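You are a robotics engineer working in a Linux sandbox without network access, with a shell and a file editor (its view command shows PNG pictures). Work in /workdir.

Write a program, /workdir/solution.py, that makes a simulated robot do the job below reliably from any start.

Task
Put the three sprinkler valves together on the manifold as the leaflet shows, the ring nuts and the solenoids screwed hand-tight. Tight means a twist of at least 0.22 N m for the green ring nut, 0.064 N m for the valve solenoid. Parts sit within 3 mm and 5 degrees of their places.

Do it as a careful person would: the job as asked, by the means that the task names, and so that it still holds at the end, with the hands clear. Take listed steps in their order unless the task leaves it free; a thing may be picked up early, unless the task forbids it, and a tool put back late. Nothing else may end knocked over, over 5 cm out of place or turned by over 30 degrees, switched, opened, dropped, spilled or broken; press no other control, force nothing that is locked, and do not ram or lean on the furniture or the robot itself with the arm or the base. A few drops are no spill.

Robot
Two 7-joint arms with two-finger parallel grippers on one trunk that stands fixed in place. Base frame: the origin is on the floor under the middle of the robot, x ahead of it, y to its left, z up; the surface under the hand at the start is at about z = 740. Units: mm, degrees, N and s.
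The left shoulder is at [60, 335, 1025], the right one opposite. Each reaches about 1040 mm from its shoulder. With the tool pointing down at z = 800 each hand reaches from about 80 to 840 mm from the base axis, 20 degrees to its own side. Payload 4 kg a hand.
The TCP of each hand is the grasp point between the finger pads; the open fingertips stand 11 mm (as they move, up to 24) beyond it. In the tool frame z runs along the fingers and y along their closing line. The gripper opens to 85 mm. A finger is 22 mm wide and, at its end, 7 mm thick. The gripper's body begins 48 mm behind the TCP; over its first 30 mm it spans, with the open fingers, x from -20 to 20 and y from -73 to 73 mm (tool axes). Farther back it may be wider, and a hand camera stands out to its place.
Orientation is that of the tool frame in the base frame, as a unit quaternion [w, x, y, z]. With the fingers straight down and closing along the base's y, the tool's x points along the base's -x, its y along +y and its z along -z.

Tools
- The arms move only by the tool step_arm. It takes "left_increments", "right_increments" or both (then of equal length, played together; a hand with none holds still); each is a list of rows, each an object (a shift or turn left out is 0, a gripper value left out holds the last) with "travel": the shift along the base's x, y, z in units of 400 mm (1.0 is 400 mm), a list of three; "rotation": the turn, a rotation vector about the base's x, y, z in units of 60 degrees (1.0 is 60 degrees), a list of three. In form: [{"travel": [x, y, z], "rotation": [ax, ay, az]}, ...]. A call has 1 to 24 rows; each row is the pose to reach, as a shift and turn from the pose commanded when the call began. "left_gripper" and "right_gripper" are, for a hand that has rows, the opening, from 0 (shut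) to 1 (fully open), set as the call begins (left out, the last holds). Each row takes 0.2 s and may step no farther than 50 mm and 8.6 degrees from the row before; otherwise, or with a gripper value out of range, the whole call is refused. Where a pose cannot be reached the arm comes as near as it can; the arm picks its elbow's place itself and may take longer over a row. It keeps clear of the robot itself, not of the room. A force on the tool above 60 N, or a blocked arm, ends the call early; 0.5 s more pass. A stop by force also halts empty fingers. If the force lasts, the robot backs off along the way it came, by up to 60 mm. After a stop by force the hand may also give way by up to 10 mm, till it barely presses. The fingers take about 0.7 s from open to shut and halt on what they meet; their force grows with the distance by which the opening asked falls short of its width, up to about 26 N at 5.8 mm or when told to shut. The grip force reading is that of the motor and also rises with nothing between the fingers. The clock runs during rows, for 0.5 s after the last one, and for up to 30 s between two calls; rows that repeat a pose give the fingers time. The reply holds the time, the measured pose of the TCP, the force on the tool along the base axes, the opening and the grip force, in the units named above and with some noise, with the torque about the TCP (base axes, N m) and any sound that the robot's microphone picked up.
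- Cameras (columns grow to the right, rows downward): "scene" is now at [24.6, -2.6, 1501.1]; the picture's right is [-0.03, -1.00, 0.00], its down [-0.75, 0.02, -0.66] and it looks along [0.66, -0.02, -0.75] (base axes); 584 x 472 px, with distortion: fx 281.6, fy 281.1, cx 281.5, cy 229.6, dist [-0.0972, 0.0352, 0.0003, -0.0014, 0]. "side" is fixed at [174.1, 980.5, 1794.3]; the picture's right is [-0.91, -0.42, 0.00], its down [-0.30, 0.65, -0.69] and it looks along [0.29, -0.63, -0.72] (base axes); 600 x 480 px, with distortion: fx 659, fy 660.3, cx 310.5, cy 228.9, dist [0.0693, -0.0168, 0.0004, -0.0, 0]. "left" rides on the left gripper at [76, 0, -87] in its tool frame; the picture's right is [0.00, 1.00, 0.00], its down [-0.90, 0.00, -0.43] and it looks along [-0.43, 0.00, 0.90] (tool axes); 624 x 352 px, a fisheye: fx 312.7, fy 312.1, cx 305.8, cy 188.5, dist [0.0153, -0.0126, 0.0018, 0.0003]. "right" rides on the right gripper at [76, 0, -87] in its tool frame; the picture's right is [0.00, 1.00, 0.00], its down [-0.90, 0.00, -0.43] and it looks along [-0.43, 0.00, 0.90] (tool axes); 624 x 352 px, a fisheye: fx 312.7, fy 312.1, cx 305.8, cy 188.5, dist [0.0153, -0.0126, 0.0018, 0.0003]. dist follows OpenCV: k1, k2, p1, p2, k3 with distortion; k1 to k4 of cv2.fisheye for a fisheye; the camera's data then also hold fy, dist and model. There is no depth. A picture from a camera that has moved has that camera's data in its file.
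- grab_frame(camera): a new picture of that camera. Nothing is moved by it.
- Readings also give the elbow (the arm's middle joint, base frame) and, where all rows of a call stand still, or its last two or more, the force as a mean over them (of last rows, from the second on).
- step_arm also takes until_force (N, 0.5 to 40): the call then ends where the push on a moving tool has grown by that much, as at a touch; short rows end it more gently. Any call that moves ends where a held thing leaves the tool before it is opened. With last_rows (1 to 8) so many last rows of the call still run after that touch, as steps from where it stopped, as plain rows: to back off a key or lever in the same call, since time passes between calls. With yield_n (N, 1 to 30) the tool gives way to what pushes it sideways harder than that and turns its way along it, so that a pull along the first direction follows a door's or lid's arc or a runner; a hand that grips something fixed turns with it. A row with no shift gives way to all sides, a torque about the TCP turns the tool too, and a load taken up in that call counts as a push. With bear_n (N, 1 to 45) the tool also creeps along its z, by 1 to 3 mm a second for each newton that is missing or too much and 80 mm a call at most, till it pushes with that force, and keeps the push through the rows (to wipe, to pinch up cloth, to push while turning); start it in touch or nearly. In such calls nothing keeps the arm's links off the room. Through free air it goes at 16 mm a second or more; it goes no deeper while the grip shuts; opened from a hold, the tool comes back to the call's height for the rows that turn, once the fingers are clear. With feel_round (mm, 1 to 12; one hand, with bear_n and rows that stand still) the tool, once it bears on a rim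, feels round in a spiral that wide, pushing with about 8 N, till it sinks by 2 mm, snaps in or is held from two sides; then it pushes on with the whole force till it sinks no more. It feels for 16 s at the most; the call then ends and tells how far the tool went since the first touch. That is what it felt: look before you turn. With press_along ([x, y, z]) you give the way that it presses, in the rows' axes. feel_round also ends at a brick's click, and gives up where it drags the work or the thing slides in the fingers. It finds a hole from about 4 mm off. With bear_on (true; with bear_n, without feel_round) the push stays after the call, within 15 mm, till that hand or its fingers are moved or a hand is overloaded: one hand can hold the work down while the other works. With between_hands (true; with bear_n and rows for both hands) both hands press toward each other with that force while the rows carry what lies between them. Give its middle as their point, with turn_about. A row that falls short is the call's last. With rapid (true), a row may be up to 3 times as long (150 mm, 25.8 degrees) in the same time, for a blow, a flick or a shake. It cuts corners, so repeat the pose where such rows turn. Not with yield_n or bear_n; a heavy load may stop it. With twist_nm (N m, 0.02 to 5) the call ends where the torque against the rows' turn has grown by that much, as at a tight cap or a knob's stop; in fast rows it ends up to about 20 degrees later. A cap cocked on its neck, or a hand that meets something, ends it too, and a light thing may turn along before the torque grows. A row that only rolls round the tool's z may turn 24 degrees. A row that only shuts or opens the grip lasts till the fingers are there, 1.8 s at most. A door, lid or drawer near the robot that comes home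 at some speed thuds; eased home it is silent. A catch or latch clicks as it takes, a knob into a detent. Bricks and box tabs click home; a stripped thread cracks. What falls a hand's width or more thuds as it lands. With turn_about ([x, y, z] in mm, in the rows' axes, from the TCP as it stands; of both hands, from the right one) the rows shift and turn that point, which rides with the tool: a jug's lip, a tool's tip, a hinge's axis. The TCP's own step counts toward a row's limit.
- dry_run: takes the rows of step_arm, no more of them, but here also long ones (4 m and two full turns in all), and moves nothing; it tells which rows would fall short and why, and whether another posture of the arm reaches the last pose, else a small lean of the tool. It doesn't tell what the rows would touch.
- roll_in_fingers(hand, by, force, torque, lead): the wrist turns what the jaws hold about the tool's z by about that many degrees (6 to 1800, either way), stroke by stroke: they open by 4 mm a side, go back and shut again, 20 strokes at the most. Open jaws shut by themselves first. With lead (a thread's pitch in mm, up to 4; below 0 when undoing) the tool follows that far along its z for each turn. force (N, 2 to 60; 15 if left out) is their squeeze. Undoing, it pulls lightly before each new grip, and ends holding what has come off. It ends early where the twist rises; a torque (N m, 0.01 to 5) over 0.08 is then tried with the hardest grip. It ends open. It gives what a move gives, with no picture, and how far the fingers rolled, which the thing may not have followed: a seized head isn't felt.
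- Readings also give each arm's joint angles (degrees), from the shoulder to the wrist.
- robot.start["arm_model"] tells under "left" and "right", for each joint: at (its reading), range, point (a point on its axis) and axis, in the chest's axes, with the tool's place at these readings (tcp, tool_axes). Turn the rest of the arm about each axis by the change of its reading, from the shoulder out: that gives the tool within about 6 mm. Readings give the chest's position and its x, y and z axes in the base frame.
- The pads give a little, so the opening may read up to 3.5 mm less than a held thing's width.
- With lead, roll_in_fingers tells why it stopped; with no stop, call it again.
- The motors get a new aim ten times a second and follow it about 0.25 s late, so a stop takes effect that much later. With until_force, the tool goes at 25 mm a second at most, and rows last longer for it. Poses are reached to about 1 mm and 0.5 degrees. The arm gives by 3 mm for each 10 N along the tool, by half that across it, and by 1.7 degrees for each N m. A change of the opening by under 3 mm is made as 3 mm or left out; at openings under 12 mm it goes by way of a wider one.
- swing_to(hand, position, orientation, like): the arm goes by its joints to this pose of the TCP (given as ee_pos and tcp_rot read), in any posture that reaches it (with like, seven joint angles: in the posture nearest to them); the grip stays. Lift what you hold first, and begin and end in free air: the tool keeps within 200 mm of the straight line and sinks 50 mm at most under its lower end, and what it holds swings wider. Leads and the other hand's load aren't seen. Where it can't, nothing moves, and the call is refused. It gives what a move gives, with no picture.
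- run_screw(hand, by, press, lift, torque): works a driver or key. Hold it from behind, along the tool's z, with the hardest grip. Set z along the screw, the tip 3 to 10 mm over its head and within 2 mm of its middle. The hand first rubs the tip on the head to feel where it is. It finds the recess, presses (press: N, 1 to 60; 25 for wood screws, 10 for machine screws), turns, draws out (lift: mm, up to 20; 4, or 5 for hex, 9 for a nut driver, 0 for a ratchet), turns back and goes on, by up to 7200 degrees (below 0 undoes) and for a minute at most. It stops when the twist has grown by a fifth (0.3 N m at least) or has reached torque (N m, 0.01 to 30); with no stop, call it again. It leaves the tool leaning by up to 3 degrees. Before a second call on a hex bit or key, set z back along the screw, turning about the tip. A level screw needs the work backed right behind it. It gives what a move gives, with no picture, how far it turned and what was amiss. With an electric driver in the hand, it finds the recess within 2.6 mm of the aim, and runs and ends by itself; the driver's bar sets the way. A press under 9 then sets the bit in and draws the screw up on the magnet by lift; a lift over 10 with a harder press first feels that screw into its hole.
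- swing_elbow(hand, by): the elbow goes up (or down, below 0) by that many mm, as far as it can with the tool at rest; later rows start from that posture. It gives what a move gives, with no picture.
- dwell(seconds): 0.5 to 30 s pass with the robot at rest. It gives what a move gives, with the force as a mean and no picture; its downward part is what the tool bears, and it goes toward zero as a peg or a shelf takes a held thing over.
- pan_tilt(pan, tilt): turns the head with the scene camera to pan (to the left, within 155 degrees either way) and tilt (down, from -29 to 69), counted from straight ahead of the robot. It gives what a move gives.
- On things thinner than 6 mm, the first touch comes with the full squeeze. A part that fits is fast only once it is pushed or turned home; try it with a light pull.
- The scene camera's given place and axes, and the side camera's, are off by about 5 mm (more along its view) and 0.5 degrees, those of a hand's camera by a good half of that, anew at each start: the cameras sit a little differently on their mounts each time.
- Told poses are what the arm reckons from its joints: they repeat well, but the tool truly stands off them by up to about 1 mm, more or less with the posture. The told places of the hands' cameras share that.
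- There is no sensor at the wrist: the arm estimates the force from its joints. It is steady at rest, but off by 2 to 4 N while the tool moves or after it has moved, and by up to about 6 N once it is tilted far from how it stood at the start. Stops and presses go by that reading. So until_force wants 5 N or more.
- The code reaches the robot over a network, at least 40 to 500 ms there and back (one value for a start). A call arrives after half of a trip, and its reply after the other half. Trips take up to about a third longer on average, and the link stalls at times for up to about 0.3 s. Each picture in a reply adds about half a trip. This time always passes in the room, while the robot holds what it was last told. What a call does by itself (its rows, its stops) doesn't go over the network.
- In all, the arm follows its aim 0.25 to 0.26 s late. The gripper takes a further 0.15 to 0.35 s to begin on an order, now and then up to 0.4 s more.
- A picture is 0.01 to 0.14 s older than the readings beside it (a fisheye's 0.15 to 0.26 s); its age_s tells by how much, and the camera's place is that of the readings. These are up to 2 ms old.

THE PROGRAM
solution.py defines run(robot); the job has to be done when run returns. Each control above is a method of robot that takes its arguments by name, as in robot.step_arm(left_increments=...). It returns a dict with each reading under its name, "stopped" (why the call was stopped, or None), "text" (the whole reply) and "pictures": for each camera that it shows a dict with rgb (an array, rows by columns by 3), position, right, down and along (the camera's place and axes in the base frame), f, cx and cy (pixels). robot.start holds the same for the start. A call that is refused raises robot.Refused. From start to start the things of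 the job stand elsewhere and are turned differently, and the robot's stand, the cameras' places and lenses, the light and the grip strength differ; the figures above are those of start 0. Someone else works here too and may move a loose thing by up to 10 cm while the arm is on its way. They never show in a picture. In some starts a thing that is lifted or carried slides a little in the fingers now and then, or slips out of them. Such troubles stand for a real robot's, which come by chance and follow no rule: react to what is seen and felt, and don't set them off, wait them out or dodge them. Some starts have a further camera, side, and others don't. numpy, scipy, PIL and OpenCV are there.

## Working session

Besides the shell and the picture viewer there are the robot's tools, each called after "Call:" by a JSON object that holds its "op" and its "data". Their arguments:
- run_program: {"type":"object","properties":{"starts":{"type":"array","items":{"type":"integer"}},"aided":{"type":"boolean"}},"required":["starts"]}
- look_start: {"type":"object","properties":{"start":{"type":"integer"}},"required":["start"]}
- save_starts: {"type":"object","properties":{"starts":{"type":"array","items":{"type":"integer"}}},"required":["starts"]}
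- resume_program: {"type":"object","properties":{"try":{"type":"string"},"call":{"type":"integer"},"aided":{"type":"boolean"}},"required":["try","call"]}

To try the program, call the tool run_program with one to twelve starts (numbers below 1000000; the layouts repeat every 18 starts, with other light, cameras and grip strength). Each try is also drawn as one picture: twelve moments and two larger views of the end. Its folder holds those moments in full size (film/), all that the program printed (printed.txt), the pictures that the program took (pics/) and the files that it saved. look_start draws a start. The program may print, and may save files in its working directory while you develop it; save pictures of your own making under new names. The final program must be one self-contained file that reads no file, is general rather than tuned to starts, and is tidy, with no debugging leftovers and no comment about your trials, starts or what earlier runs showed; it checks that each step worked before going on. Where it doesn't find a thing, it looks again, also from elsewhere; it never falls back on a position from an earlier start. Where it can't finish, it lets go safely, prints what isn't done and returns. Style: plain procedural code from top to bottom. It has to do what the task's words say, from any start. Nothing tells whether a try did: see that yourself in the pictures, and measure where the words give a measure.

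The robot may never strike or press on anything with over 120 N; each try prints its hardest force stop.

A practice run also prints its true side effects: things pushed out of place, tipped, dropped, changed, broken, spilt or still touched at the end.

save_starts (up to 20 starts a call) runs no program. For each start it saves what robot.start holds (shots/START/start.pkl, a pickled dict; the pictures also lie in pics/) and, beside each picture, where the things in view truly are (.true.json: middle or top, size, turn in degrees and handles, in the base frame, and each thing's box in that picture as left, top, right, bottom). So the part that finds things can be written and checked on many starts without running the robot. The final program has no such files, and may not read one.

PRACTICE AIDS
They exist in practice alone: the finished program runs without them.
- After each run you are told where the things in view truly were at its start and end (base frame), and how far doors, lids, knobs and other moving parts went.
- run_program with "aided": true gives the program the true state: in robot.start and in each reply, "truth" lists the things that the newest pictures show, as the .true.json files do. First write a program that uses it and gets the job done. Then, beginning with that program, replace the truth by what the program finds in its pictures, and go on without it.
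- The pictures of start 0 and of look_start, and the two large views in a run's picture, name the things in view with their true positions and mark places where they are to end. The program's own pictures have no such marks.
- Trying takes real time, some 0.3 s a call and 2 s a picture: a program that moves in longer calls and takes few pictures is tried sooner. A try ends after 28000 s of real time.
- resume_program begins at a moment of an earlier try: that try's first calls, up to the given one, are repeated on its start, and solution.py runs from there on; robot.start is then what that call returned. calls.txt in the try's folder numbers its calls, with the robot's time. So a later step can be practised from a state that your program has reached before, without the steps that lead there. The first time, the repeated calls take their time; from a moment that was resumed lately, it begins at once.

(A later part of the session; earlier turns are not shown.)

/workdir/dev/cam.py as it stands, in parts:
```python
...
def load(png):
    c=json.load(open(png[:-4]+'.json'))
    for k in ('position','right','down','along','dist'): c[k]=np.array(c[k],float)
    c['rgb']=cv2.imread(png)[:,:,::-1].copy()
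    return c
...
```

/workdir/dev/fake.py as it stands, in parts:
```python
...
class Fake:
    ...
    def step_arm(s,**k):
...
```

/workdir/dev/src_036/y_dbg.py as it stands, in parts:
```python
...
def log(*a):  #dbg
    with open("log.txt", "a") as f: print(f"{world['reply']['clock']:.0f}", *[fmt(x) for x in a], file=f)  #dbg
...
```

View /workdir/dev/hidden_a.png

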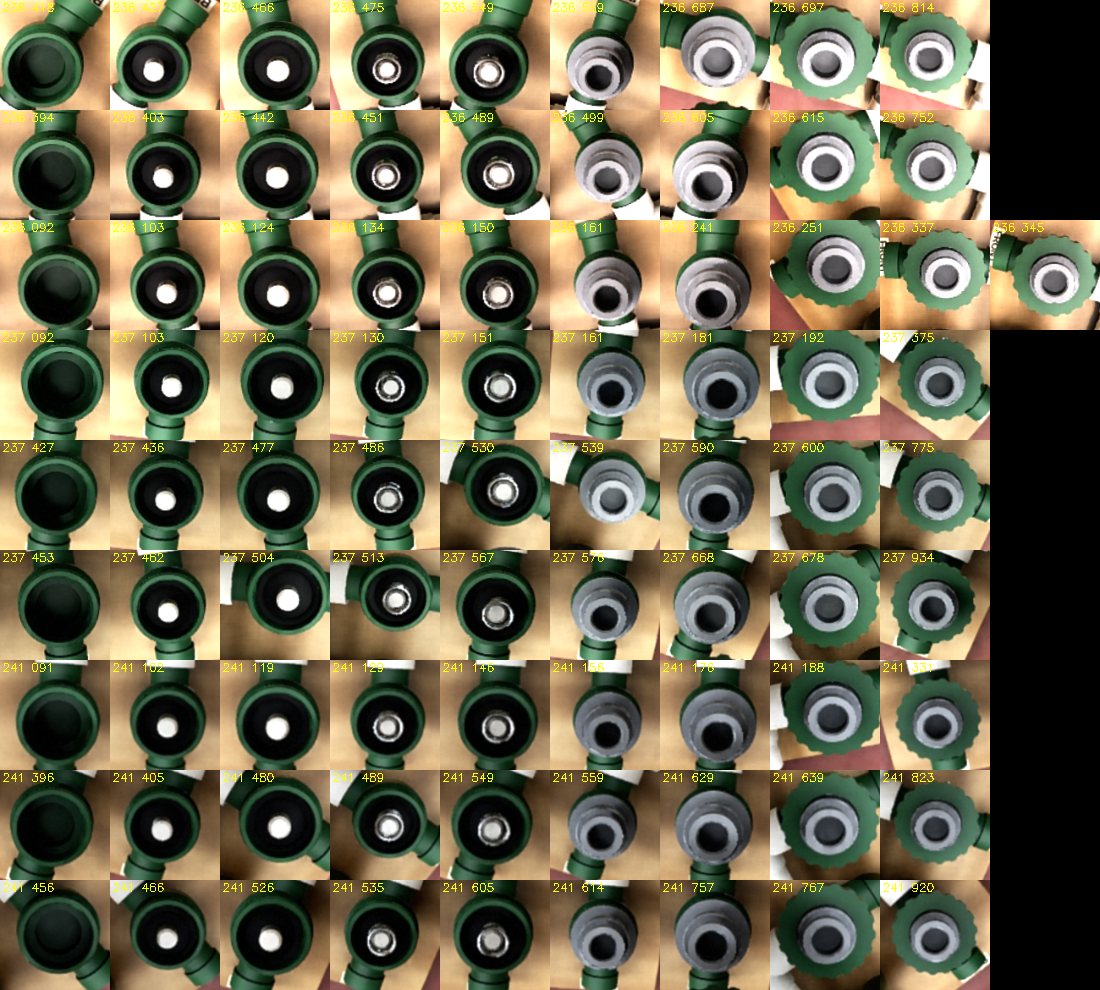

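View /workdir/dev/hidden_b.png

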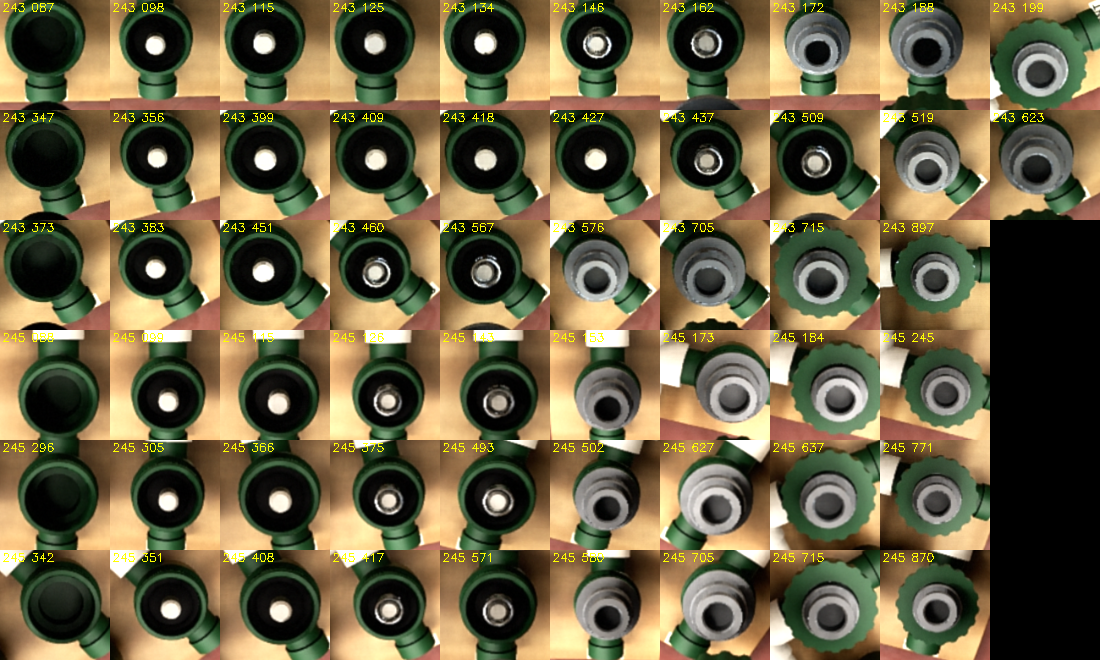

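```bash
cd /workdir && grep -E "twist (nut|solenoid)" runs/038_start223/log.txt | cut -c1-120 | tail -42; ls dev; ls -la runs/039_start243/pics | head
```

```text
389 twist nut 43.30 z 819.50 [0.38 0.   0.15] 
395 twist nut 42.95 z 818.80 [ 0.   -0.22  0.07] 
400 twist nut 43.55 z 818.70 [ 0.23 -0.02  0.  ] 
407 twist nut 42.91 z 818.00 [ 0.19 -0.2   0.  ] 
410 twist nut 12.66 z 818.00 [ 0.14 -0.36  0.16] stopped in row 8 (left hand): the torque grew by the amount 
413 twist nut 1.72 z 817.90 [ 0.22 -0.82 -0.14] stopped in row 6 (left hand): the torque grew by the amount 
602 twist solenoid 43.14 z 864.60 [ 0.14  0.07 -0.04] 
610 twist solenoid 39.69 z 864.40 [-0.03 -0.07  0.09] stopped in row 23 (left hand): the torque grew by the amount
615 twist solenoid 14.21 z 864.30 [-0.03 -0.27  0.1 ] 
620 twist solenoid 23.23 z 864.10 [ 0.06 -0.17  0.08] stopped in row 15 (left hand): the torque grew by the amount
622 twist solenoid 0.34 z 864.10 [ 0.07 -0.11  0.14] stopped in row 3 (left hand): the torque grew by the amount 
1350 twist nut 42.88 z 820.00 [ 0.11 -0.04  0.03] 
1356 twist nut 43.39 z 819.90 [ 0.25  0.06 -0.07] 
1362 twist nut 43.19 z 819.60 [ 0.29 -0.03  0.03] 
1368 twist nut 43.43 z 819.00 [ 0.05 -0.01  0.05] 
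1370 twist nut 12.23 z 818.90 [ 0.05 -0.97  0.05] stopped in row 8 (left hand): the torque grew by the amount 
1372 twist nut 0.16 z 818.80 [ 0.11 -0.93  0.11] stopped in row 3 (left hand): the torque grew by the amount 
1514 twist nut 42.97 z 819.80 [ 0.25 -0.38 -0.05] 
1520 twist nut 43.24 z 819.50 [ 0.19 -0.34  0.09] 
1526 twist nut 43.30 z 819.30 [ 0.2  -0.28 -0.09] 
1532 twist nut 42.94 z 818.90 [ 0.28 -0.11  0.05] 
1534 twist nut 13.62 z 818.80 [ 0.17  0.14 -0.5 ] stopped in row 9 (left hand): the torque grew by the amount 
1536 twist nut 0.00 z 818.70 [ 0.02 -1.26  0.16] stopped in row 3 (left hand): the torque grew by the amount 
1713 twist solenoid 43.20 z 864.50 [0.32 0.05 0.02] 
1719 twist solenoid 43.28 z 864.30 [ 0.15  0.   -0.02] 
1725 twist solenoid 33.93 z 864.10 [ 0.03 -0.23 -0.02] stopped in row 21 (left hand): the torque grew by the amount
1727 twist solenoid 0.81 z 864.10 [ 0.08 -0.16  0.01] stopped in row 4 (left hand): the torque grew by the amount 
1968 twist solenoid 9.00 z 865.00 [ 0.03 -0.23 -0.04] stopped in row 7 (left hand): the torque grew by the amount 
1974 twist solenoid 14.49 z 864.80 [ 0.17 -0.1  -0.08] 
1977 twist solenoid 9.61 z 864.70 [ 0.14 -0.33 -0.02] stopped in row 6 (left hand): the torque grew by the amount 
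1984 twist solenoid 14.46 z 864.60 [ 0.31 -0.06 -0.05] 
1990 twist solenoid 43.04 z 864.30 [ 0.24 -0.17 -0.04] 
1996 twist solenoid 28.85 z 864.10 [ 0.23 -0.26 -0.14] stopped in row 18 (left hand): the torque grew by the amount
1998 twist solenoid 0.69 z 864.10 [ 0.23 -0.23 -0.05] stopped in row 4 (left hand): the torque grew by the amount 
build.sh
c1.py
cam.py
col1.py
col2.py
drift.py
e1.py
e2.py
e3.py
e4.py
e5.py
e6.py
e7.py
e8.py
e9.py
ed.py
fa.py
fake.py
fakeall.sh
final_034.py
final_039.py
fit0.py
h_drop.py
h_kick.py
h_slip.py
h_tip.py
hidden.py
hidden_a.png
hidden_b.png
holders.pkl
holders.py
lay.py
lg.sh
m1.png
m2.png
mont.py
moves.py
off.py
pics.py
post1.py
post2.py
puts.py
recall.py
regr.py
resurvey.py
seat.py
seat2.pkl
seat2.py
seat3.pkl
seat3.py
seat4.pkl
seat4.py
seat5.pkl
seat5.py
slips.py
sol_021.py
src_027
src_028
src_033
src_034
src_035
src_036
stand.pkl
stand.py
t1.py
t2.py
t3.py
t4.py
t5.py
t6.py
t7.py
track.py
ups.py
v1.py
v2.py
v3.py
valve1.py
wood.py
wood2.py
xlib.py
total 25620
drwxr-xr-x 2 agent agent   4096 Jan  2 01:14 .
drwxr-xr-x 4 agent agent   4096 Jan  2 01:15 ..
-rw-r--r-- 1 agent agent    268 Jan  1  1970 000_left.json
-rw-r--r-- 1 agent agent 323451 Jan  1  1970 000_left.png
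-rw-r--r-- 1 agent agent    272 Jan  1  1970 000_right.json
-rw-r--r-- 1 agent agent 279009 Jan  1  1970 000_right.png
-rw-r--r-- 1 agent agent    274 Jan  1  1970 000_scene.json
-rw-r--r-- 1 agent agent 334044 Jan  1  1970 000_scene.png
-rw-r--r-- 1 agent agent    272 Jan  1  1970 000_side.json
```

```bash
cd /workdir && cat src/y_dbg.py | head -80; cat > dev/tw.py <<'EOF'
import glob,re,sys,numpy as np
seqs={'nut':[],'solenoid':[]}
for f in sorted(glob.glob('/workdir/runs/0[23]*/log.txt')):
    cur=[];last=None
    L=[l for l in open(f) if re.match(r'\d+ twist (nut|solenoid)',l)]
    for l in L:
        w=l.split(); t=int(w[0]); k=w[2]
        if cur and (k!=last[1] or t-last[0]>60): seqs[last[1]].append((f,cur)); cur=[]
        cur.append((t,float(w[3]),float(w[5]),'torque' in l)); last=(t,k)
    if cur: seqs[last[1]].append((f,cur))
for k,S in seqs.items():
    S=[s for s in S if int(s[0].split('/')[3][:3])>=int(sys.argv[1])]
    print(k,len(S))
    fin=np.array([s[1][-1][1] for s in S]); print(' last turn pct',np.percentile(fin,[50,90,95,99,100]).round(1))
    ff=sum(1 for s in S for a,b in zip(s[1],s[1][1:]) if a[3] and not b[3]); print(' stop followed by free turning',ff)
    tot=np.array([sum(x[1] for x in s[1]) for s in S]); print(' total',np.percentile(tot,[0,1,5,25,50,75,95,100]).round(0))
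    for s in S:
        if s[1][-1][1]>3.5 or not s[1][-1][3]: print('  ',s[0].split('/')[3],s[1][0][0],[(round(x[1]),x[2],'S' if x[3] else '') for x in s[1]])
EOF
python3 dev/tw.py 27
```

```text
import pickle, os  #dbg
np.set_printoptions(precision=1, suppress=True, linewidth=220)  #dbg
def fmt(a):  #dbg
    if isinstance(a, (float, np.floating)): return f"{a:.2f}"  #dbg
    if isinstance(a, dict): return "{" + ", ".join(f"{k}: {fmt(v)}" for k, v in a.items()) + "}"  #dbg
    if isinstance(a, (tuple, list)): return "(" + ", ".join(fmt(v) for v in a) + ")"  #dbg
    if isinstance(a, np.ndarray) and a.ndim == 1 and len(a) and abs(a).max() < 12: return np.array2string(a, precision=2)  #dbg
    return str(a)  #dbg
def log(*a):  #dbg
    with open("log.txt", "a") as f: print(f"{world['reply']['clock']:.0f}", *[fmt(x) for x in a], file=f)  #dbg
def notes():  #dbg
    r = world["reply"]  #dbg
    return " | ".join(l for l in r["text"].split("\n") if l and not l.startswith(("left_", "right_", "chest", "head", "clock", "left joints allow", "right joints allow", "stopped")))[:300]  #dbg
def log_parts():  #dbg
    for p in sorted(world["parts"], key=lambda p: p["kind"]): log("  part", p["kind"], p["at"], round(bearing(p["axis"])), round(p["axis"][2], 2), "like", p["likeness"], "range", round(p["range"]))  #dbg
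def keep_view(hand, view):  #dbg
    world["nview"] = n = world.get("nview", 0) + 1  #dbg
    d = {k: view[k] for k in ("position", "axes", "dist", "focal", "centre")}  #dbg
    d.update(png=cv2.imencode(".png", view["rgb"][..., ::-1])[1], hand=hand, tool=tool(hand), width=float(reading(hand, "grip_width")), table=world["table colour"][hand], mount=world["mount"].get(hand))  #dbg
    d["truth"] = world.get("truth"); d["clock"] = world["reply"]["clock"]  #dbg
    d["world"] = {k: world.get(k) for k in ("manifold", "holder", "parts", "held", "built")}  #dbg
    pickle.dump(d, open(f"view{n:03d}.pkl", "wb")); log("VIEW", n, hand)  #dbg
def keep_world(name):  #dbg
    pickle.dump({k: v for k, v in world.items() if k != "robot"}, open(name + ".pkl", "wb"))  #dbg
def truth_near(kind, at):  #dbg
    T = [t for t in world.get("truth") or [] if t["name"].endswith(kind)]  #dbg
    if not T: return ""  #dbg
    t = min(T, key=lambda t: np.linalg.norm(t["centre"] - at))  #dbg
    return f"TRUTH d={fmt(np.array(t['centre']) - at)} tilt {t['tilt']}"  #dbg
def truth_held():  #dbg
    h = world["held"]; p, f = tool(h["hand"])  #dbg
    T = [t for t in world.get("truth") or [] if t["name"].endswith(h["kind"])]  #dbg
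    if not T: return ""  #dbg
    t = min(T, key=lambda t: np.linalg.norm(t["centre"] - p))  #dbg
    return f"TRUTH in tool d={fmt((np.array(t['centre']) - p) @ f - h['at'])} tilt {t['tilt']}"  #dbg
nut 205
 last turn pct [ 0.4  1.9  4.7  9.4 11.1]
 stop followed by free turning 14
 total [182. 183. 184. 186. 188. 193. 291. 445.]
   027_start121 309 [(43, 820.2, ''), (43, 820.0, ''), (43, 819.5, ''), (43, 819.0, ''), (14, 818.9, 'S'), (4, 818.5, 'S')]
   027_start133 299 [(43, 819.8, ''), (43, 819.4, ''), (43, 819.1, ''), (43, 818.8, ''), (13, 818.6, 'S'), (9, 816.4, 'S')]
   032_start155 305 [(43, 819.7, ''), (43, 818.9, ''), (43, 818.3, ''), (43, 817.5, ''), (13, 817.1, 'S'), (11, 814.4, 'S')]
   032_start156 320 [(43, 819.2, ''), (43, 818.7, ''), (43, 818.2, ''), (43, 817.1, ''), (15, 816.3, 'S'), (6, 814.9, 'S')]
   032_start159 439 [(43, 819.6, ''), (43, 819.2, ''), (44, 818.7, ''), (43, 817.6, ''), (11, 817.5, 'S'), (9, 815.3, 'S')]
   032_start160 907 [(43, 819.7, ''), (43, 819.0, ''), (43, 817.8, ''), (43, 816.3, ''), (10, 816.0, 'S'), (9, 815.3, 'S')]
   033_start165 1347 [(43, 820.6, ''), (43, 820.2, ''), (43, 820.2, ''), (44, 819.2, ''), (16, 818.6, 'S'), (5, 818.1, 'S')]
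   033_start169 298 [(43, 819.4, ''), (43, 819.0, ''), (43, 818.6, ''), (21, 818.4, 'S'), (14, 817.8, ''), (43, 817.5, ''), (43, 816.9, ''), (15, 819.2, 'S'), (10, 815.0, 'S')]
   035_start213 320 [(43, 819.5, ''), (43, 819.1, ''), (43, 818.7, ''), (43, 818.4, ''), (12, 818.3, 'S'), (4, 817.7, 'S')]
   035_start214 314 [(43, 819.5, ''), (43, 819.1, ''), (43, 818.9, ''), (43, 818.4, ''), (9, 817.5, 'S'), (7, 817.4, 'S')]
   035_start221 350 [(43, 819.2, ''), (43, 818.8, ''), (43, 818.4, ''), (43, 818.1, ''), (13, 818.0, 'S'), (4, 817.5, 'S')]
   035_start222 959 [(43, 819.3, ''), (43, 818.9, ''), (43, 818.0, ''), (43, 816.7, ''), (14, 815.9, 'S'), (5, 815.0, 'S')]
   038_start224 1090 [(43, 819.4, ''), (43, 819.0, ''), (43, 818.7, ''), (43, 817.8, ''), (16, 817.3, 'S'), (5, 815.8, 'S')]
   038_start232 978 [(43, 819.5, ''), (43, 819.2, ''), (43, 818.7, ''), (43, 818.3, ''), (12, 818.2, 'S'), (7, 817.2, 'S')]
solenoid 201
 last turn pct [ 1.3 10.2 12.1 13.6 13.9]
 stop followed by free turning 140
 total [  5.  12.  29. 115. 120. 122. 128. 288.]
   027_start118 608 [(2, 865.7, 'S'), (14, 865.6, ''), (2, 865.6, 'S'), (14, 865.5, ''), (23, 865.3, 'S'), (14, 865.2, ''), (29, 865.0, 'S'), (14, 864.9, 'S')]
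   027_start120 620 [(43, 865.0, ''), (43, 864.8, ''), (29, 865.0, 'S'), (5, 864.9, 'S')]
   027_start120 1506 [(43, 865.6, ''), (43, 865.3, ''), (25, 865.2, 'S'), (6, 865.2, 'S')]
   027_start121 1814 [(43, 864.8, ''), (29, 864.7, 'S'), (14, 864.5, ''), (20, 864.5, 'S'), (13, 864.4, 'S')]
   027_start130 1497 [(43, 865.4, ''), (43, 865.1, ''), (7, 865.1, 'S'), (5, 865.0, 'S')]
   027_start133 525 [(2, 864.7, 'S'), (12, 864.7, 'S')]
   027_start133 1753 [(43, 864.2, ''), (20, 864.1, 'S'), (14, 864.0, ''), (3, 864.0, 'S'), (14, 863.9, ''), (15, 863.9, 'S'), (12, 863.8, 'S')]
   029_start144 672 [(43, 865.2, ''), (43, 864.5, ''), (24, 864.2, 'S'), (8, 864.3, 'S')]
   029_start145 1716 [(43, 865.1, ''), (43, 864.8, ''), (18, 864.8, 'S'), (14, 864.6, ''), (3, 864.5, 'S'), (6, 863.7, 'S')]
   029_start146 720 [(43, 865.0, ''), (43, 864.5, ''), (25, 864.0, 'S'), (9, 863.8, 'S')]
   029_start146 1730 [(43, 864.7, ''), (43, 864.3, ''), (13, 864.2, 'S'), (13, 864.2, 'S')]
   029_start147 610 [(43, 865.1, ''), (24, 864.8, 'S'), (14, 864.8, ''), (33, 864.7, 'S'), (5, 864.7, 'S')]
   029_start152 1558 [(43, 865.3, ''), (43, 865.1, ''), (39, 864.0, 'S'), (13, 862.6, 'S')]
   029_start152 1757 [(6, 864.6, 'S'), (8, 864.5, 'S')]
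   032_start153 599 [(43, 864.1, ''), (43, 863.9, ''), (13, 863.8, 'S'), (5, 863.8, 'S')]
   032_start153 1749 [(43, 865.4, ''), (43, 864.9, ''), (36, 864.5, 'S'), (6, 864.0, 'S')]
   032_start155 1436 [(39, 864.5, 'S'), (6, 864.4, 'S')]
   032_start156 1388 [(43, 864.3, ''), (43, 864.0, ''), (29, 863.9, 'S'), (5, 863.8, 'S')]
   032_start158 566 [(43, 864.4, ''), (43, 864.0, ''), (20, 863.9, 'S'), (11, 863.8, 'S')]
   032_start159 616 [(5, 865.3, 'S'), (14, 865.2, ''), (43, 865.1, ''), (43, 864.8, ''), (8, 864.8, 'S'), (4, 864.7, 'S')]
   032_start159 1590 [(43, 865.2, ''), (3, 865.2, 'S'), (14, 865.1, ''), (3, 865.1, 'S'), (6, 865.1, 'S')]
   032_start159 1820 [(43, 864.4, ''), (43, 864.1, ''), (3, 864.1, 'S'), (5, 864.0, 'S')]
   032_start160 1239 [(23, 865.7, 'S'), (14, 865.6, ''), (43, 865.3, ''), (34, 865.4, 'S'), (10, 864.6, 'S')]
   032_start161 503 [(43, 864.2, ''), (43, 863.5, ''), (24, 863.4, 'S'), (7, 863.4, 'S')]
   032_start161 1372 [(43, 864.7, ''), (7, 864.7, 'S'), (13, 864.6, 'S')]
   032_start161 1554 [(43, 864.5, ''), (43, 864.2, ''), (24, 864.1, 'S'), (10, 864.1, 'S')]
   032_start168 633 [(8, 864.5, 'S'), (14, 864.4, ''), (13, 864.3, 'S'), (14, 864.0, ''), (43, 863.6, ''), (17, 863.9, 'S'), (11, 863.8, 'S')]
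   032_start171 539 [(41, 864.8, 'S'), (14, 864.7, ''), (43, 864.3, ''), (7, 864.3, 'S'), (11, 864.2, 'S')]
   033_start164 1654 [(43, 864.5, ''), (43, 864.2, ''), (4, 864.3, 'S'), (4, 864.2, 'S')]
   033_start165 1791 [(43, 865.0, ''), (43, 864.6, ''), (28, 864.5, 'S'), (6, 864.5, 'S')]
   033_start166 1606 [(43, 864.5, ''), (43, 864.3, ''), (26, 864.2, 'S'), (8, 864.1, 'S')]
   033_start167 1645 [(43, 864.1, ''), (4, 864.1, 'S'), (14, 864.0, 'S')]
   033_start169 1402 [(4, 865.0, 'S'), (6, 864.9, 'S')]
   033_start169 1574 [(9, 865.2, 'S'), (4, 865.1, 'S')]
   033_start170 599 [(43, 864.3, ''), (43, 864.2, ''), (27, 864.1, 'S'), (7, 864.1, 'S')]
   033_start170 1691 [(43, 865.5, ''), (43, 865.4, ''), (27, 865.0, 'S'), (7, 864.9, 'S')]
   033_start172 1609 [(43, 864.4, ''), (43, 864.1, ''), (24, 864.0, 'S'), (10, 864.1, 'S')]
   033_start173 538 [(8, 864.9, 'S'), (14, 864.8, ''), (37, 864.6, 'S'), (14, 864.5, ''), (14, 864.5, 'S'), (14, 864.4, ''), (12, 864.3, 'S'), (6, 864.3, 'S')]
   033_start173 1672 [(16, 864.3, 'S'), (13, 864.2, 'S')]
   035_start212 638 [(43, 865.0, ''), (14, 865.0, 'S'), (10, 864.9, 'S')]
   035_start212 1865 [(38, 864.8, 'S'), (14, 864.7, ''), (5, 864.7, 'S'), (14, 864.6, ''), (39, 864.3, 'S'), (4, 864.3, 'S')]
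   035_start213 1957 [(43, 864.3, ''), (43, 863.9, ''), (17, 863.8, 'S'), (10, 863.7, 'S')]
   035_start214 1425 [(43, 864.5, ''), (43, 864.2, ''), (22, 864.1, 'S'), (12, 863.9, 'S')]
   035_start216 648 [(3, 865.3, 'S'), (14, 865.2, ''), (43, 864.9, ''), (43, 864.6, ''), (6, 864.6, 'S'), (5, 864.6, 'S')]
   035_start216 1803 [(43, 864.9, ''), (44, 864.8, ''), (21, 864.7, 'S'), (4, 864.7, 'S')]
   035_start219 1532 [(7, 864.4, 'S'), (15, 864.3, ''), (43, 864.1, ''), (18, 864.0, 'S'), (14, 863.9, ''), (3, 863.9, 'S'), (11, 863.8, 'S')]
   035_start219 1762 [(9, 865.5, 'S'), (10, 865.4, 'S')]
   035_start221 1447 [(43, 864.3, ''), (43, 864.1, ''), (8, 864.0, 'S'), (6, 864.0, 'S')]
   035_start221 1663 [(43, 864.8, ''), (43, 864.5, ''), (22, 864.4, 'S'), (10, 864.3, 'S')]
   035_start222 541 [(43, 865.3, ''), (43, 865.1, ''), (28, 864.9, 'S'), (6, 864.8, 'S')]
   035_start222 1454 [(5, 864.9, 'S'), (14, 864.8, ''), (27, 864.7, 'S'), (9, 864.6, 'S')]
   035_start222 1777 [(12, 864.9, 'S'), (14, 864.7, ''), (43, 864.6, ''), (29, 864.4, 'S'), (14, 864.3, 'S')]
   038_start224 1649 [(43, 864.9, ''), (3, 864.9, 'S'), (12, 864.8, 'S')]
   038_start228 1462 [(43, 865.1, ''), (43, 864.9, ''), (30, 864.8, 'S'), (4, 864.8, 'S')]
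   038_start229 463 [(43, 864.6, ''), (43, 864.3, ''), (19, 864.3, 'S'), (10, 864.2, 'S')]
   038_start230 1377 [(43, 864.8, ''), (10, 864.7, 'S'), (13, 864.6, 'S')]
   038_start231 473 [(43, 864.4, ''), (43, 864.3, ''), (24, 864.0, 'S'), (10, 863.9, 'S')]
   038_start232 1679 [(43, 864.6, ''), (43, 864.4, ''), (25, 864.3, 'S'), (4, 864.1, 'S')]
   038_start233 1579 [(9, 865.0, 'S'), (15, 864.8, ''), (43, 864.6, ''), (42, 864.3, 'S'), (12, 864.2, 'S')]
   038_start234 563 [(32, 864.8, 'S'), (14, 864.7, ''), (43, 864.4, ''), (15, 864.3, 'S'), (8, 864.3, 'S')]
   038_start234 1556 [(43, 864.9, ''), (43, 864.6, ''), (8, 864.6, 'S'), (7, 864.6, 'S')]
```

```bash
cd /workdir && cat > dev/tw2.py <<'EOF'
import glob,re,sys,pickle,numpy as np
out=[]
for f in sorted(glob.glob('/workdir/runs/03[2-9]*/log.txt')):
    lines=open(f).read().split('\n'); cur=[]
    for i,l in enumerate(lines):
        w=l.split()
        if re.match(r'\d+ twist '+sys.argv[1],l): cur.append((int(w[0]),float(w[3]),'torque' in l))
        elif cur and re.match(r'\d+ VIEW',l):
            d=pickle.load(open(f[:-7]+'view%03d.pkl'%int(w[2]),'rb'))
            T=[t for t in d['truth'] or [] if t['name'].endswith(sys.argv[1]) and t['centre'][2]>795]
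            out.append((f.split('/')[3],cur,[(round(t['centre'][2],2)) for t in T],T)); cur=[]
if out and out[0][3]: print(out[0][3][0])
out.sort(key=lambda o:sum(x[1] for x in o[1]))
print(len(out))
for o in out[:int(sys.argv[2])]+out[-8:]: print(o[0],o[1][0][0],round(sum(x[1] for x in o[1])),o[2],' '.join(f"{x[1]:.1f}{'S' if x[2] else ''}" for x in o[1]))
EOF
python3 dev/tw2.py solenoid 70; grep -n -A3 "roll" runs/038_start223/log.txt | cut -c1-420 | head -30
```

```text
{'name': 'valve solenoid', 'centre': [606.0, 149.0, 849.0], 'size': [28.0, 28.0, 47.0], 'yaw': -132.0, 'tilt': 0, 'foot_top_z': [825.0, 872.0]}
142
035_start209 1738 5 [849.0, 849.0, 849.0] 1.1S 3.5S
033_start169 1402 9 [849.0, 849.0] 3.7S 5.5S
033_start169 1574 13 [849.0, 849.0, 849.0] 9.3S 3.8S
035_start212 1668 13 [849.0, 849.0] 11.2S 2.3S
035_start219 1762 19 [849.0, 849.0, 849.0] 9.1S 9.9S
035_start209 472 19 [849.0] 17.3S 1.7S
033_start173 1672 29 [849.0, 849.0] 15.6S 13.1S
032_start155 480 42 [849.0] 39.1S 3.3S
035_start209 1543 44 [849.0, 849.0] 41.5S 2.5S
032_start155 1436 45 [849.0, 849.0] 39.3S 5.5S
035_start222 1454 55 [849.0, 849.0] 5.0S 14.4 26.7S 9.0S
038_start224 1649 58 [849.0, 849.0, 849.0] 43.0 3.3S 12.1S
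033_start167 1645 61 [849.0, 849.0, 849.0] 43.1 3.7S 13.7S
032_start161 1372 63 [849.0, 849.0] 43.2 6.8S 12.9S
038_start224 1496 64 [849.0, 849.0] 43.1 19.6S 1.2S
038_start230 1377 65 [849.0, 849.0] 42.6 9.9S 12.9S
035_start212 638 67 [849.0] 43.4 13.7S 9.6S
032_start159 1590 69 [849.0, 849.0] 42.9 3.2S 14.3 3.0S 6.0S
032_start159 1820 94 [849.0, 849.0, 849.0] 43.0 43.3 2.8S 4.7S
033_start164 1654 94 [849.0, 849.0, 849.0] 43.2 42.9 3.5S 4.3S
035_start221 1447 101 [849.0, 849.0] 43.0 43.1 8.3S 6.1S
038_start234 1556 101 [849.0, 849.0] 43.0 43.2 8.4S 6.5S
033_start169 524 102 [849.0] 43.3 41.2S 14.1 1.5S 2.4S
032_start153 599 104 [849.0] 43.1 43.1 13.4S 4.7S
032_start160 1499 106 [849.0, 849.0, 849.0] 3.7S 14.0 43.6 42.3S 2.2S
033_start186 520 107 [849.0] 43.2 43.2 17.4S 3.2S
038_start230 1561 110 [849.0, 849.0, 849.0] 43.2 43.1 21.6S 2.4S
035_start219 1532 110 [849.0, 849.0] 6.5S 14.5 42.9 18.4S 14.2 2.9S 11.0S
032_start158 2157 111 [849.0, 849.0, 849.0] 14.4S 14.2 43.5 37.1S 1.5S
038_start231 1445 111 [849.0, 849.0] 43.2 12.9S 14.3 37.5S 3.1S
035_start222 1777 112 [849.0, 849.0, 849.0] 11.8S 14.3 43.2 28.6S 13.9S
035_start216 1803 112 [849.0, 849.0, 849.0] 42.8 43.6 21.4S 4.2S
035_start213 506 112 [849.0] 43.0 43.3 23.0S 3.0S
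038_start234 563 113 [849.0] 32.2S 14.3 43.3 14.8S 8.2S
035_start213 1957 113 [849.0, 849.0, 849.0] 42.9 43.2 16.6S 10.2S
035_start216 648 114 [849.0] 2.8S 14.4 43.0 43.2 5.5S 5.2S
035_start212 1865 115 [849.0, 849.0, 849.0] 38.3S 14.5 5.2S 14.0 38.8S 3.8S
038_start225 1898 115 [849.0, 849.0, 849.0] 43.0 42.9 27.1S 1.8S
038_start229 463 115 [849.0] 43.2 42.9 18.9S 9.8S
038_start232 1679 115 [849.0, 849.0, 849.0] 43.4 42.9 24.7S 4.4S
032_start171 539 116 [849.0] 41.0S 14.3 43.1 7.2S 10.6S
032_start158 566 117 [849.0] 43.0 43.0 19.8S 10.9S
032_start161 503 117 [849.0] 43.0 43.0 23.6S 7.5S
035_start220 2029 118 [849.0, 849.0, 849.0] 43.2 14.0S 13.9 43.2 2.9S 0.8S
032_start159 616 118 [849.0] 5.1S 14.0 43.4 43.1 8.4S 4.1S
033_start173 538 118 [849.0] 8.0S 14.2 36.9S 14.3 13.7S 14.2 11.6S 5.5S
035_start221 1663 119 [849.0, 849.0, 849.0] 43.1 43.3 21.9S 10.4S
032_start150 522 119 [849.0] 43.1 43.0 29.9S 3.0S
038_start227 484 119 [849.0] 43.1 43.2 32.4S 0.3S
038_start228 495 119 [849.0] 43.2 27.3S 14.0 34.9S 0.0S
032_start156 1388 120 [849.0, 849.0] 42.8 43.2 28.9S 4.6S
033_start170 599 120 [849.0] 42.7 43.3 26.7S 7.0S
038_start233 1793 120 [849.0, 849.0, 849.0] 16.7S 14.2 43.1 43.2S 2.4S
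035_start215 1439 120 [849.0, 849.0, 849.0] 43.1 43.3S 14.2 18.2S 0.8S
033_start166 2134 120 [849.0, 849.0, 849.0] 42.9 43.2 32.9S 0.7S
032_start161 1554 120 [849.0, 849.0, 849.0] 43.1 43.1 23.8S 9.9S
033_start170 1691 120 [849.0, 849.0, 849.0] 43.1 43.1 27.0S 6.7S
033_start173 1899 120 [849.0, 849.0, 849.0] 3.2S 14.3 19.3S 14.2 43.5 25.4S 0.0S
038_start228 1462 120 [849.0, 849.0] 43.1 43.1 29.7S 4.0S
038_start231 473 120 [849.0] 42.9 43.2 23.6S 10.2S
033_start166 1606 120 [849.0, 849.0] 43.1 43.1 25.6S 8.2S
038_start230 472 120 [849.0] 22.8S 14.5 43.1 38.4S 1.1S
032_start157 1783 120 [849.0, 849.0, 849.0] 43.1 43.1 11.3S 14.3 7.7S 0.6S
033_start165 1791 120 [849.0, 849.0] 43.0 43.3 27.8S 6.0S
038_start233 633 120 [849.0] 42.9 43.1 33.9S 0.2S
038_start226 522 120 [849.0] 21.5S 14.1 43.1 40.9S 0.6S
038_start223 1968 120 [849.0, 849.0, 849.0] 9.0S 14.5 9.6S 14.5 43.0 28.9S 0.7S
035_start221 534 120 [849.0] 5.1S 14.4 43.1 6.2S 14.1 37.2S 0.0S
035_start217 493 120 [849.0] 2.4S 14.4 18.7S 14.1 43.2 26.9S 0.6S
035_start222 541 120 [849.0] 43.5 43.0 28.3S 5.5S
032_start160 1239 124 [849.0, 849.0] 23.1S 14.3 43.3 34.0S 9.8S
038_start231 1677 125 [849.0, 849.0, 849.0] 43.0 43.4 17.6S 13.6 7.2S 0.6S
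033_start162 1896 126 [849.0, 849.0, 849.0] 43.0 43.1 38.7S 1.1S
032_start168 1780 128 [849.0, 849.0, 849.0] 36.8S 14.2 43.1 32.9S 0.9S
032_start153 1749 129 [849.0, 849.0, 849.0] 43.3 43.3 36.3S 5.7S
038_start224 614 129 [849.0] 6.6S 14.3 43.4 36.0S 14.2 13.8S 0.5S
033_start162 603 129 [849.0] 42.9 43.2 25.4S 14.0 2.5S 0.9S
038_start234 1734 261 [849.0, 849.0, 849.0] 43.4 42.9 43.5 43.1 43.0 43.0 1.6S 0.4S
177:354 rolled [405.7 244.3 821.9  14.7  -0.2] [-21.2  37.8 -49.7 119.9  43.3  42.5 108.6] None fingers rolled: 720.0 | strokes: 5
178-356 step left 6 {} [405.9 244.3 852.3  14.8  -0.3] w 72.50 F [-0.9 -0.1 -0.4] J [-24  35 -54 118  39  47 112]  
179-362 step left 16 {} [413.7 276.1 883.9  75.   -0.2] w 72.50 F [-1.7 -0.1  0.3] J [-22  26 -41 116  23  47  73]  
180-362 VIEW 26 left
--
251:570 rolled [407.1 244.3 865.2  59.3   0.5] [-13.6  27.7 -38.  116.2  24.8  45.4  81.2] None fingers rolled: 600.0 | strokes: 5
252-572 step left 6 {} [406.8 244.1 895.3  59.3   0.3] w 41.50 F [-2.4 -0.6 -1.6] J [-17  24 -41 115  21  49  85]  
253-576 step left 10 {} [415.8 276.4 942.   75.3   0.1] w 41.50 F [-1.7 -0.7 -0.2] J [-22  19 -39 110  14  56  81]  
254-576 VIEW 31 left
--
563:1312 rolled [403.2 148.8 821.5 -46.1  -0.2] [-10.5  45.7 -58.9 113.9  51.1  51.7 149.6] None fingers rolled: 720.0 | strokes: 5
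564-1314 step left 6 {} [403.1 148.9 851.8 -45.9  -0.5] w 71.90 F [-1.3 -0.1 -1.5] J [-12  43 -62 112  47  56 152]  
565-1314 elbow left [ 335.   397.9 1335.7] 1400.86
566-1323 step left 22 {} [ 400.1  133.2  883.6 -263.5   -0.2] w 71.90 F [-1.   0.6 -0.1] J [ 26  24  -5 110   2  46  51]  
--
618:1478 rolled [396.5  54.2 820.9 -14.9   0.4] [  7.5  45.8 -51.  105.4  45.9  51.9 114.3] None fingers rolled: 720.0 | strokes: 5
619-1480 step left 6 {} [396.1  54.1 850.8 -15.1   0.2] w 72.50 F [-1.7  0.2 -0.8] J [  5  43 -54 104  43  55 117]  
620-1480 elbow left [ 344.1  311.  1335. ] 1385.26
621-1488 step left 16 {} [419.3  79.9 884.   50.1  -0.1] w 72.50 F [-0.7  0.5  0.3] J [ 29  28  -8 102   5  50  91]  
--
692:1681 rolled [404.  150.4 865.5  44.5   0.7] [  2.8  29.2 -34.7 112.3  23.9  45.3  84.2] None fingers rolled: 600.0 | strokes: 5
693-1683 step left 6 {} [403.6 149.6 895.7  44.5   0.7] w 41.20 F [-2.1  0.5 -0.5] J [  1  26 -37 110  21  50  87]  
694-1687 step left 10 {} [420.4 178.2 941.6  61.7   0.2] w 41.20 F [-1.5  0.1 -0.3] J [ -3  22 -35 105  15  58  81]  
695-1687 VIEW 72 left
--
785:1940 rolled [398.8  54.2 865.7  74.7  -0. ] [ 16.9  33.5 -33.  103.9  24.5  48.5  43.6] None fingers rolled: 600.0 | strokes: 5
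786-1942 step left 6 {} [398.5  53.9 895.7  74.7   0.1] w 41.50 F [-1.5  0.2 -0.8] J [ 16  32 -35 101  22  55  46]  
787-1946 step left 9 {} [407.9  86.4 942.1  74.6  -0.1] w 41.50 F [-2.3 -0.4 -0.5] J [  9  27 -37  98  18  61  54]  
788-1946 VIEW 78 left
```

```bash
cd /workdir && grep -n roll_in runs/039_start243/calls.txt; n=$(grep -n roll_in runs/039_start243/calls.txt | sed -n 2p | cut -d: -f1); sed -n "$n,$((n+32))p" runs/039_start243/calls.txt; grep -n -A32 "^def twist" src/g_build.py; sed -n 1,40p dev/e9.py
```

```text
164:164 287.9 s roll_in_fingers
264:264 516.3 s roll_in_fingers
576:576 1071.5 s roll_in_fingers
655:655 1277.8 s roll_in_fingers
736:736 1482.8 s roll_in_fingers
841:841 1745.5 s roll_in_fingers
264 516.3 s roll_in_fingers
265 518.1 s step_arm
266 518.2 s dry_run
267 518.3 s dry_run
268 520.7 s step_arm
269 520.8 s grab_frame
270 521.1 s dry_run
271 521.2 s dry_run
272 526.2 s step_arm
273 526.3 s dry_run
274 529.5 s step_arm
275 533.3 s step_arm
276 535.1 s step_arm
277 536.5 s step_arm
278 541.8 s step_arm
279 547.2 s step_arm
280 552.3 s step_arm
281 553.5 s step_arm
282 554.5 s step_arm
283 556.5 s step_arm
284 558.3 s step_arm
285 558.4 s dry_run
286 558.5 s dry_run
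287 561.9 s step_arm
288 562.0 s grab_frame
289 563.8 s dry_run
290 563.9 s dry_run
291 569.3 s step_arm
292 569.4 s dry_run
293 571.1 s step_arm
294 571.2 s grab_frame
295 571.9 s dry_run
296 572.0 s dry_run
76:def twist(hand, kind, pace):
77-    """Turns what the hand grips clockwise, bearing down so that the manifold stays put; tells whether it met a stop."""
78-    rows = [{"travel": [0, 0, 0], "rotation": [0, 0, -k * pace / 60]} for k in range(1, 25)]
79-    before = pose_of(hand)[3]  #dbg
80-    stopped = step(hand, rows, bear_n=12, twist_nm=THREAD[kind]["twist"])["stopped"] or ""
81-    log("twist", kind, wrapped(before - pose_of(hand)[3]), "z", pose_of(hand)[2], reading(hand, "ft_torque"), stopped[:60])  #dbg
82-    return "torque" in stopped
83-
84-
85-def tighten(hand, kind, valve):
86-    """Turns a threaded part home, till it has resisted two twists in a row."""
87-    part = {"kind": kind, "at": valve_place(valve, SEAT[kind] + length(kind) / 2), "axis": UP}
88-    pose, stops = grasp(part, facing(hand, part["at"], 310), 0)["pose"], 0
89-    for _ in range(5):
90-        travel(hand, shifted(pose, 25 * UP), GRIP[kind][2])
91-        if feel(hand, pose) > 2.5:
92-            raise RuntimeError(f"the fingers met something on their way round the {kind}")
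93-        set_grip(hand, 0)
94-        if abs(opening(hand) - GRIP[kind][0]) > 2.5:
95-            raise RuntimeError(f"the fingers missed the {kind} on its valve")
96-        step(hand, still_rows(4), bear_n=12)
97-        while stops < 2 and posture(hand, pose_of(hand))[3] > 70:
98-            stops = stops + 1 if twist(hand, kind, 0.6 if stops else 1.8) else 0
99-        step(hand, [{"travel": [0, 0, (0 if stops else 3.5) / 400], "rotation": [0, 0, 0]}] * 2)
100-        set_grip(hand, GRIP[kind][2])
101-        lift(hand, 30)
102-        if stops == 2:
103-            world["tight"].append((kind, valve))
104-            return
105-    raise RuntimeError(f"the {kind} does not come tight")
106-
107-
108-def build(kind, valve):
def run(robot):
    note(robot.start); note(robot.dwell(seconds=0.5))
    h='right'; V=[568,-33]
    def log(tag,pic=True):
        r=S['r']; y=yaws(robot,h,['solenoid','nut','manif'],V) if pic else []
        print(tag,yaw(h),r[h+'_ee_pos'][2],'Fz',r[h+'_wrist_force'][2],'Tz',r[h+'_ft_torque'][2],r[h+'_grip_width'],[(t[0][-3:],t[2],t[1][2]) for t in y],[l[:60] for l in r['text'].split('\n') if not l.startswith(('left','right','chest','head','clock'))],flush=True)
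    log('start'); print(S['r']['right_joint angles'])
    rel(robot,h,w=(0,0,60),n=8)
    for t in (0.15,0.2,0.3,0.4,0.5,0.7):
        rel(robot,h,grip=0,hold=4); log('grip',False)
        rel(robot,h,n=1,hold=3,bear_n=12); log('bear',False)
        rel(robot,h,w=(0,0,-15),n=15,hold=0,twist_nm=t,bear_n=12); log(f'cw {t}')
        rel(robot,h,grip=0.5,hold=3); move(robot,h,[*pose(h)[0][:2],866]); rel(robot,h,w=(0,0,3)); rel(robot,h,w=(0,0,-3))
```

```bash
cd /workdir && cp -r src dev/src_039 && cat > solution.py <<'EOF'
import numpy as np
from scipy.spatial.transform import Rotation
def run(robot):
    r = robot.start
    h = min(("left", "right"), key=lambda s: r[f"{s}_ee_pos"][2])
    def yaw(r):
        m = Rotation.from_quat(np.roll(r[f"{h}_tcp_rot"], -1)).as_matrix()
        return np.degrees(np.arctan2(m[1, 1], m[0, 1]))
    S = {"y": yaw(r)}
    def show(tag, r):
        y = yaw(r); d = (S["y"] - y + 180) % 360 - 180; S["y"] = y
        extra = [l[:70] for l in r["text"].split("\n") if l and not l.startswith(("left_", "right_", "chest", "head", "clock", "left j", "right j"))]
        print(tag, f"d {d:.2f} z {r[h+'_ee_pos'][2]:.1f} Fz {r[h+'_wrist_force'][2]} Tz {r[h+'_ft_torque'][2]} w {r[h+'_grip_width']}", extra)
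    def rows(n, pace, hold=0):
        R = [{"travel": [0, 0, 0], "rotation": [0, 0, -k * pace / 60]} for k in range(1, n + 1)]
        return {f"{h}_increments": R + R[-1:] * hold}
    show("start", r)
    for t, pace in ((0.16, 0.6), (0.16, 0.6), (0.16, 0.3), (0.25, 0.6), (0.25, 0.6), (0.25, 0.3), (0.3, 0.6), (0.3, 0.3), (0.35, 0.6), (0.35, 0.3), (0.45, 0.6)):
        show(f"twist {t} {pace}", robot.step_arm(**rows(24, pace), bear_n=12, twist_nm=t))
    for k in range(14):
        show(f"free {k}", robot.step_arm(**rows(2, 0.25 if k < 8 else 1.5, 4), bear_n=12))
EOF
```

```text
(no output)
```

Call:
{"op": "resume_program", "data": {"try": "039_start243", "call": 282, "aided": false}}

```text
start 243: the program ran to its end; ended at 599 s after 25 calls; force stops 0; side effects: valve solenoid is still touched; picture: runs/040_start243/film.png
truly, at the start (base frame, mm): sprinkler manifold middle [571.0, 20.0, 773.0], turned -89.0 degrees; valve diaphragm middle [509.0, 362.0, 753.0], turned 31.0 degrees; valve spring middle [643.0, 294.0, 749.0], turned -17.0 degrees; valve bonnet middle [314.0, -101.0, 756.0], turned -112.0 degrees; valve diaphragm middle [438.0, -10.0, 753.0], turned 32.0 degrees; valve spring middle [429.0, 111.0, 749.0], turned 172.0 degrees; valve bonnet middle [295.0, -384.0, 756.0], turned -122.0 degrees; valve diaphragm middle [608.0, 368.0, 753.0], turned 56.0 degrees; valve spring middle [532.0, 225.0, 749.0], turned -32.0 degrees; valve bonnet middle [633.0, -191.0, 756.0], turned 110.0 degrees; green ring nut middle [390.0, -311.0, 749.0], turned -159.0 degrees; valve solenoid middle [280.0, 265.0, 754.0], turned 45.0 degrees; green ring nut middle [477.0, -326.0, 749.0], turned 172.0 degrees; valve solenoid middle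 [266.0, 167.0, 754.0], turned 16.0 degrees; green ring nut middle [415.0, -121.0, 749.0], turned -54.0 degrees; valve solenoid middle [354.0, -236.0, 754.0], turned -159.0 degrees
truly, at the end (base frame, mm): sprinkler manifold middle [571.0, 19.0, 773.0], turned -88.0 degrees; valve diaphragm middle [509.0, 362.0, 753.0], turned 31.0 degrees; valve spring middle [643.0, 294.0, 749.0], turned -17.0 degrees; valve bonnet middle [554.0, 113.0, 816.0], turned -83.0 degrees; valve diaphragm middle [554.0, 113.0, 800.0], turned 46.0 degrees; valve spring middle [429.0, 111.0, 749.0], turned 172.0 degrees; valve bonnet middle [295.0, -384.0, 756.0], turned -122.0 degrees; valve diaphragm middle [608.0, 368.0, 753.0], turned 56.0 degrees; valve spring middle [554.0, 113.0, 808.0], turned -44.0 degrees; valve bonnet middle [633.0, -191.0, 756.0], turned 110.0 degrees; green ring nut middle [390.0, -311.0, 749.0], turned -159.0 degrees; valve solenoid middle [280.0, 265.0, 754.0], turned 45.0 degrees; green ring nut middle [477.0, -326.0, 749.0], turned 172.0 degrees; valve solenoid middle [266.0, 167.0, 754.0], turned 16.0 degrees; green ring nut middle [554.0, 113.0, 805.0], turned 150.0 degrees; valve solenoid middle [554.0, 113.0, 849.0], turned -58.0 degrees
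start d 0.00 z 863.7 Fz -1.4 Tz 0.01 w 27.6 []
twist 0.16 0.6 d 0.57 z 863.7 Fz -1.4 Tz 0.03 w 27.6 ['stopped in row 3 (left hand): the torque grew by the amount asked; the']
twist 0.16 0.6 d 0.13 z 863.6 Fz -1.1 Tz -0.02 w 27.6 ['stopped in row 3 (left hand): the torque grew by the amount asked; the']
twist 0.16 0.3 d 0.34 z 863.6 Fz -0.3 Tz 0.03 w 27.6 ['stopped in row 4 (left hand): the torque grew by the amount asked; the']
twist 0.25 0.6 d 0.81 z 863.6 Fz -0.2 Tz 0.06 w 27.6 ['stopped in row 3 (left hand): the torque grew by the amount asked; the']
twist 0.25 0.6 d 0.47 z 863.6 Fz 0.5 Tz 0.0 w 27.6 ['stopped in row 3 (left hand): the torque grew by the amount asked; the']
twist 0.25 0.3 d 0.57 z 863.6 Fz 0.2 Tz 0.05 w 27.6 ['stopped in row 5 (left hand): the torque grew by the amount asked; the']
twist 0.3 0.6 d 1.06 z 863.5 Fz 0.6 Tz 0.07 w 27.6 ['stopped in row 3 (left hand): the torque grew by the amount asked; the']
twist 0.3 0.3 d 0.34 z 863.5 Fz 0.1 Tz 0.14 w 27.6 ['stopped in row 4 (left hand): the torque grew by the amount asked; the']
twist 0.35 0.6 d 6.20 z 863.5 Fz -0.1 Tz -0.01 w 27.6 ['stopped in row 13 (left hand): the torque grew by the amount asked; th']
twist 0.35 0.3 d 0.11 z 863.4 Fz 0.2 Tz -0.04 w 27.6 ['stopped in row 4 (left hand): the torque grew by the amount asked; the']
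twist 0.45 0.6 d 0.25 z 863.4 Fz 0.6 Tz -0.13 w 27.6 ['stopped in row 4 (left hand): the torque grew by the amount asked; the']
free 0 d 0.33 z 863.4 Fz 11.3 Tz 0.08 w 27.6 []
free 1 d 0.00 z 863.4 Fz 13.0 Tz 0.14 w 27.6 []
free 2 d 0.36 z 863.4 Fz 11.3 Tz 0.3 w 27.6 []
free 3 d 0.22 z 863.4 Fz 12.9 Tz 0.34 w 27.6 []
free 4 d 0.83 z 863.4 Fz 12.1 Tz 0.37 w 27.6 []
free 5 d 0.11 z 863.4 Fz 12.1 Tz 0.3 w 27.6 []
free 6 d 0.72 z 863.2 Fz 11.9 Tz 0.37 w 27.6 []
free 7 d 0.47 z 863.2 Fz 12.0 Tz 0.35 w 27.6 []
free 8 d 2.98 z 863.1 Fz 11.7 Tz 0.22 w 27.6 []
free 9 d 3.12 z 862.8 Fz 11.6 Tz 0.32 w 28.1 []
free 10 d 3.00 z 862.6 Fz 12.1 Tz 0.34 w 28.1 []
free 11 d 3.26 z 862.5 Fz 13.0 Tz 0.19 w 27.6 []
free 12 d 2.98 z 862.3 Fz 12.9 Tz 0.2 w 27.6 []
free 13 d 2.46 z 862.1 Fz 12.3 Tz 0.48 w 27.1 []
```

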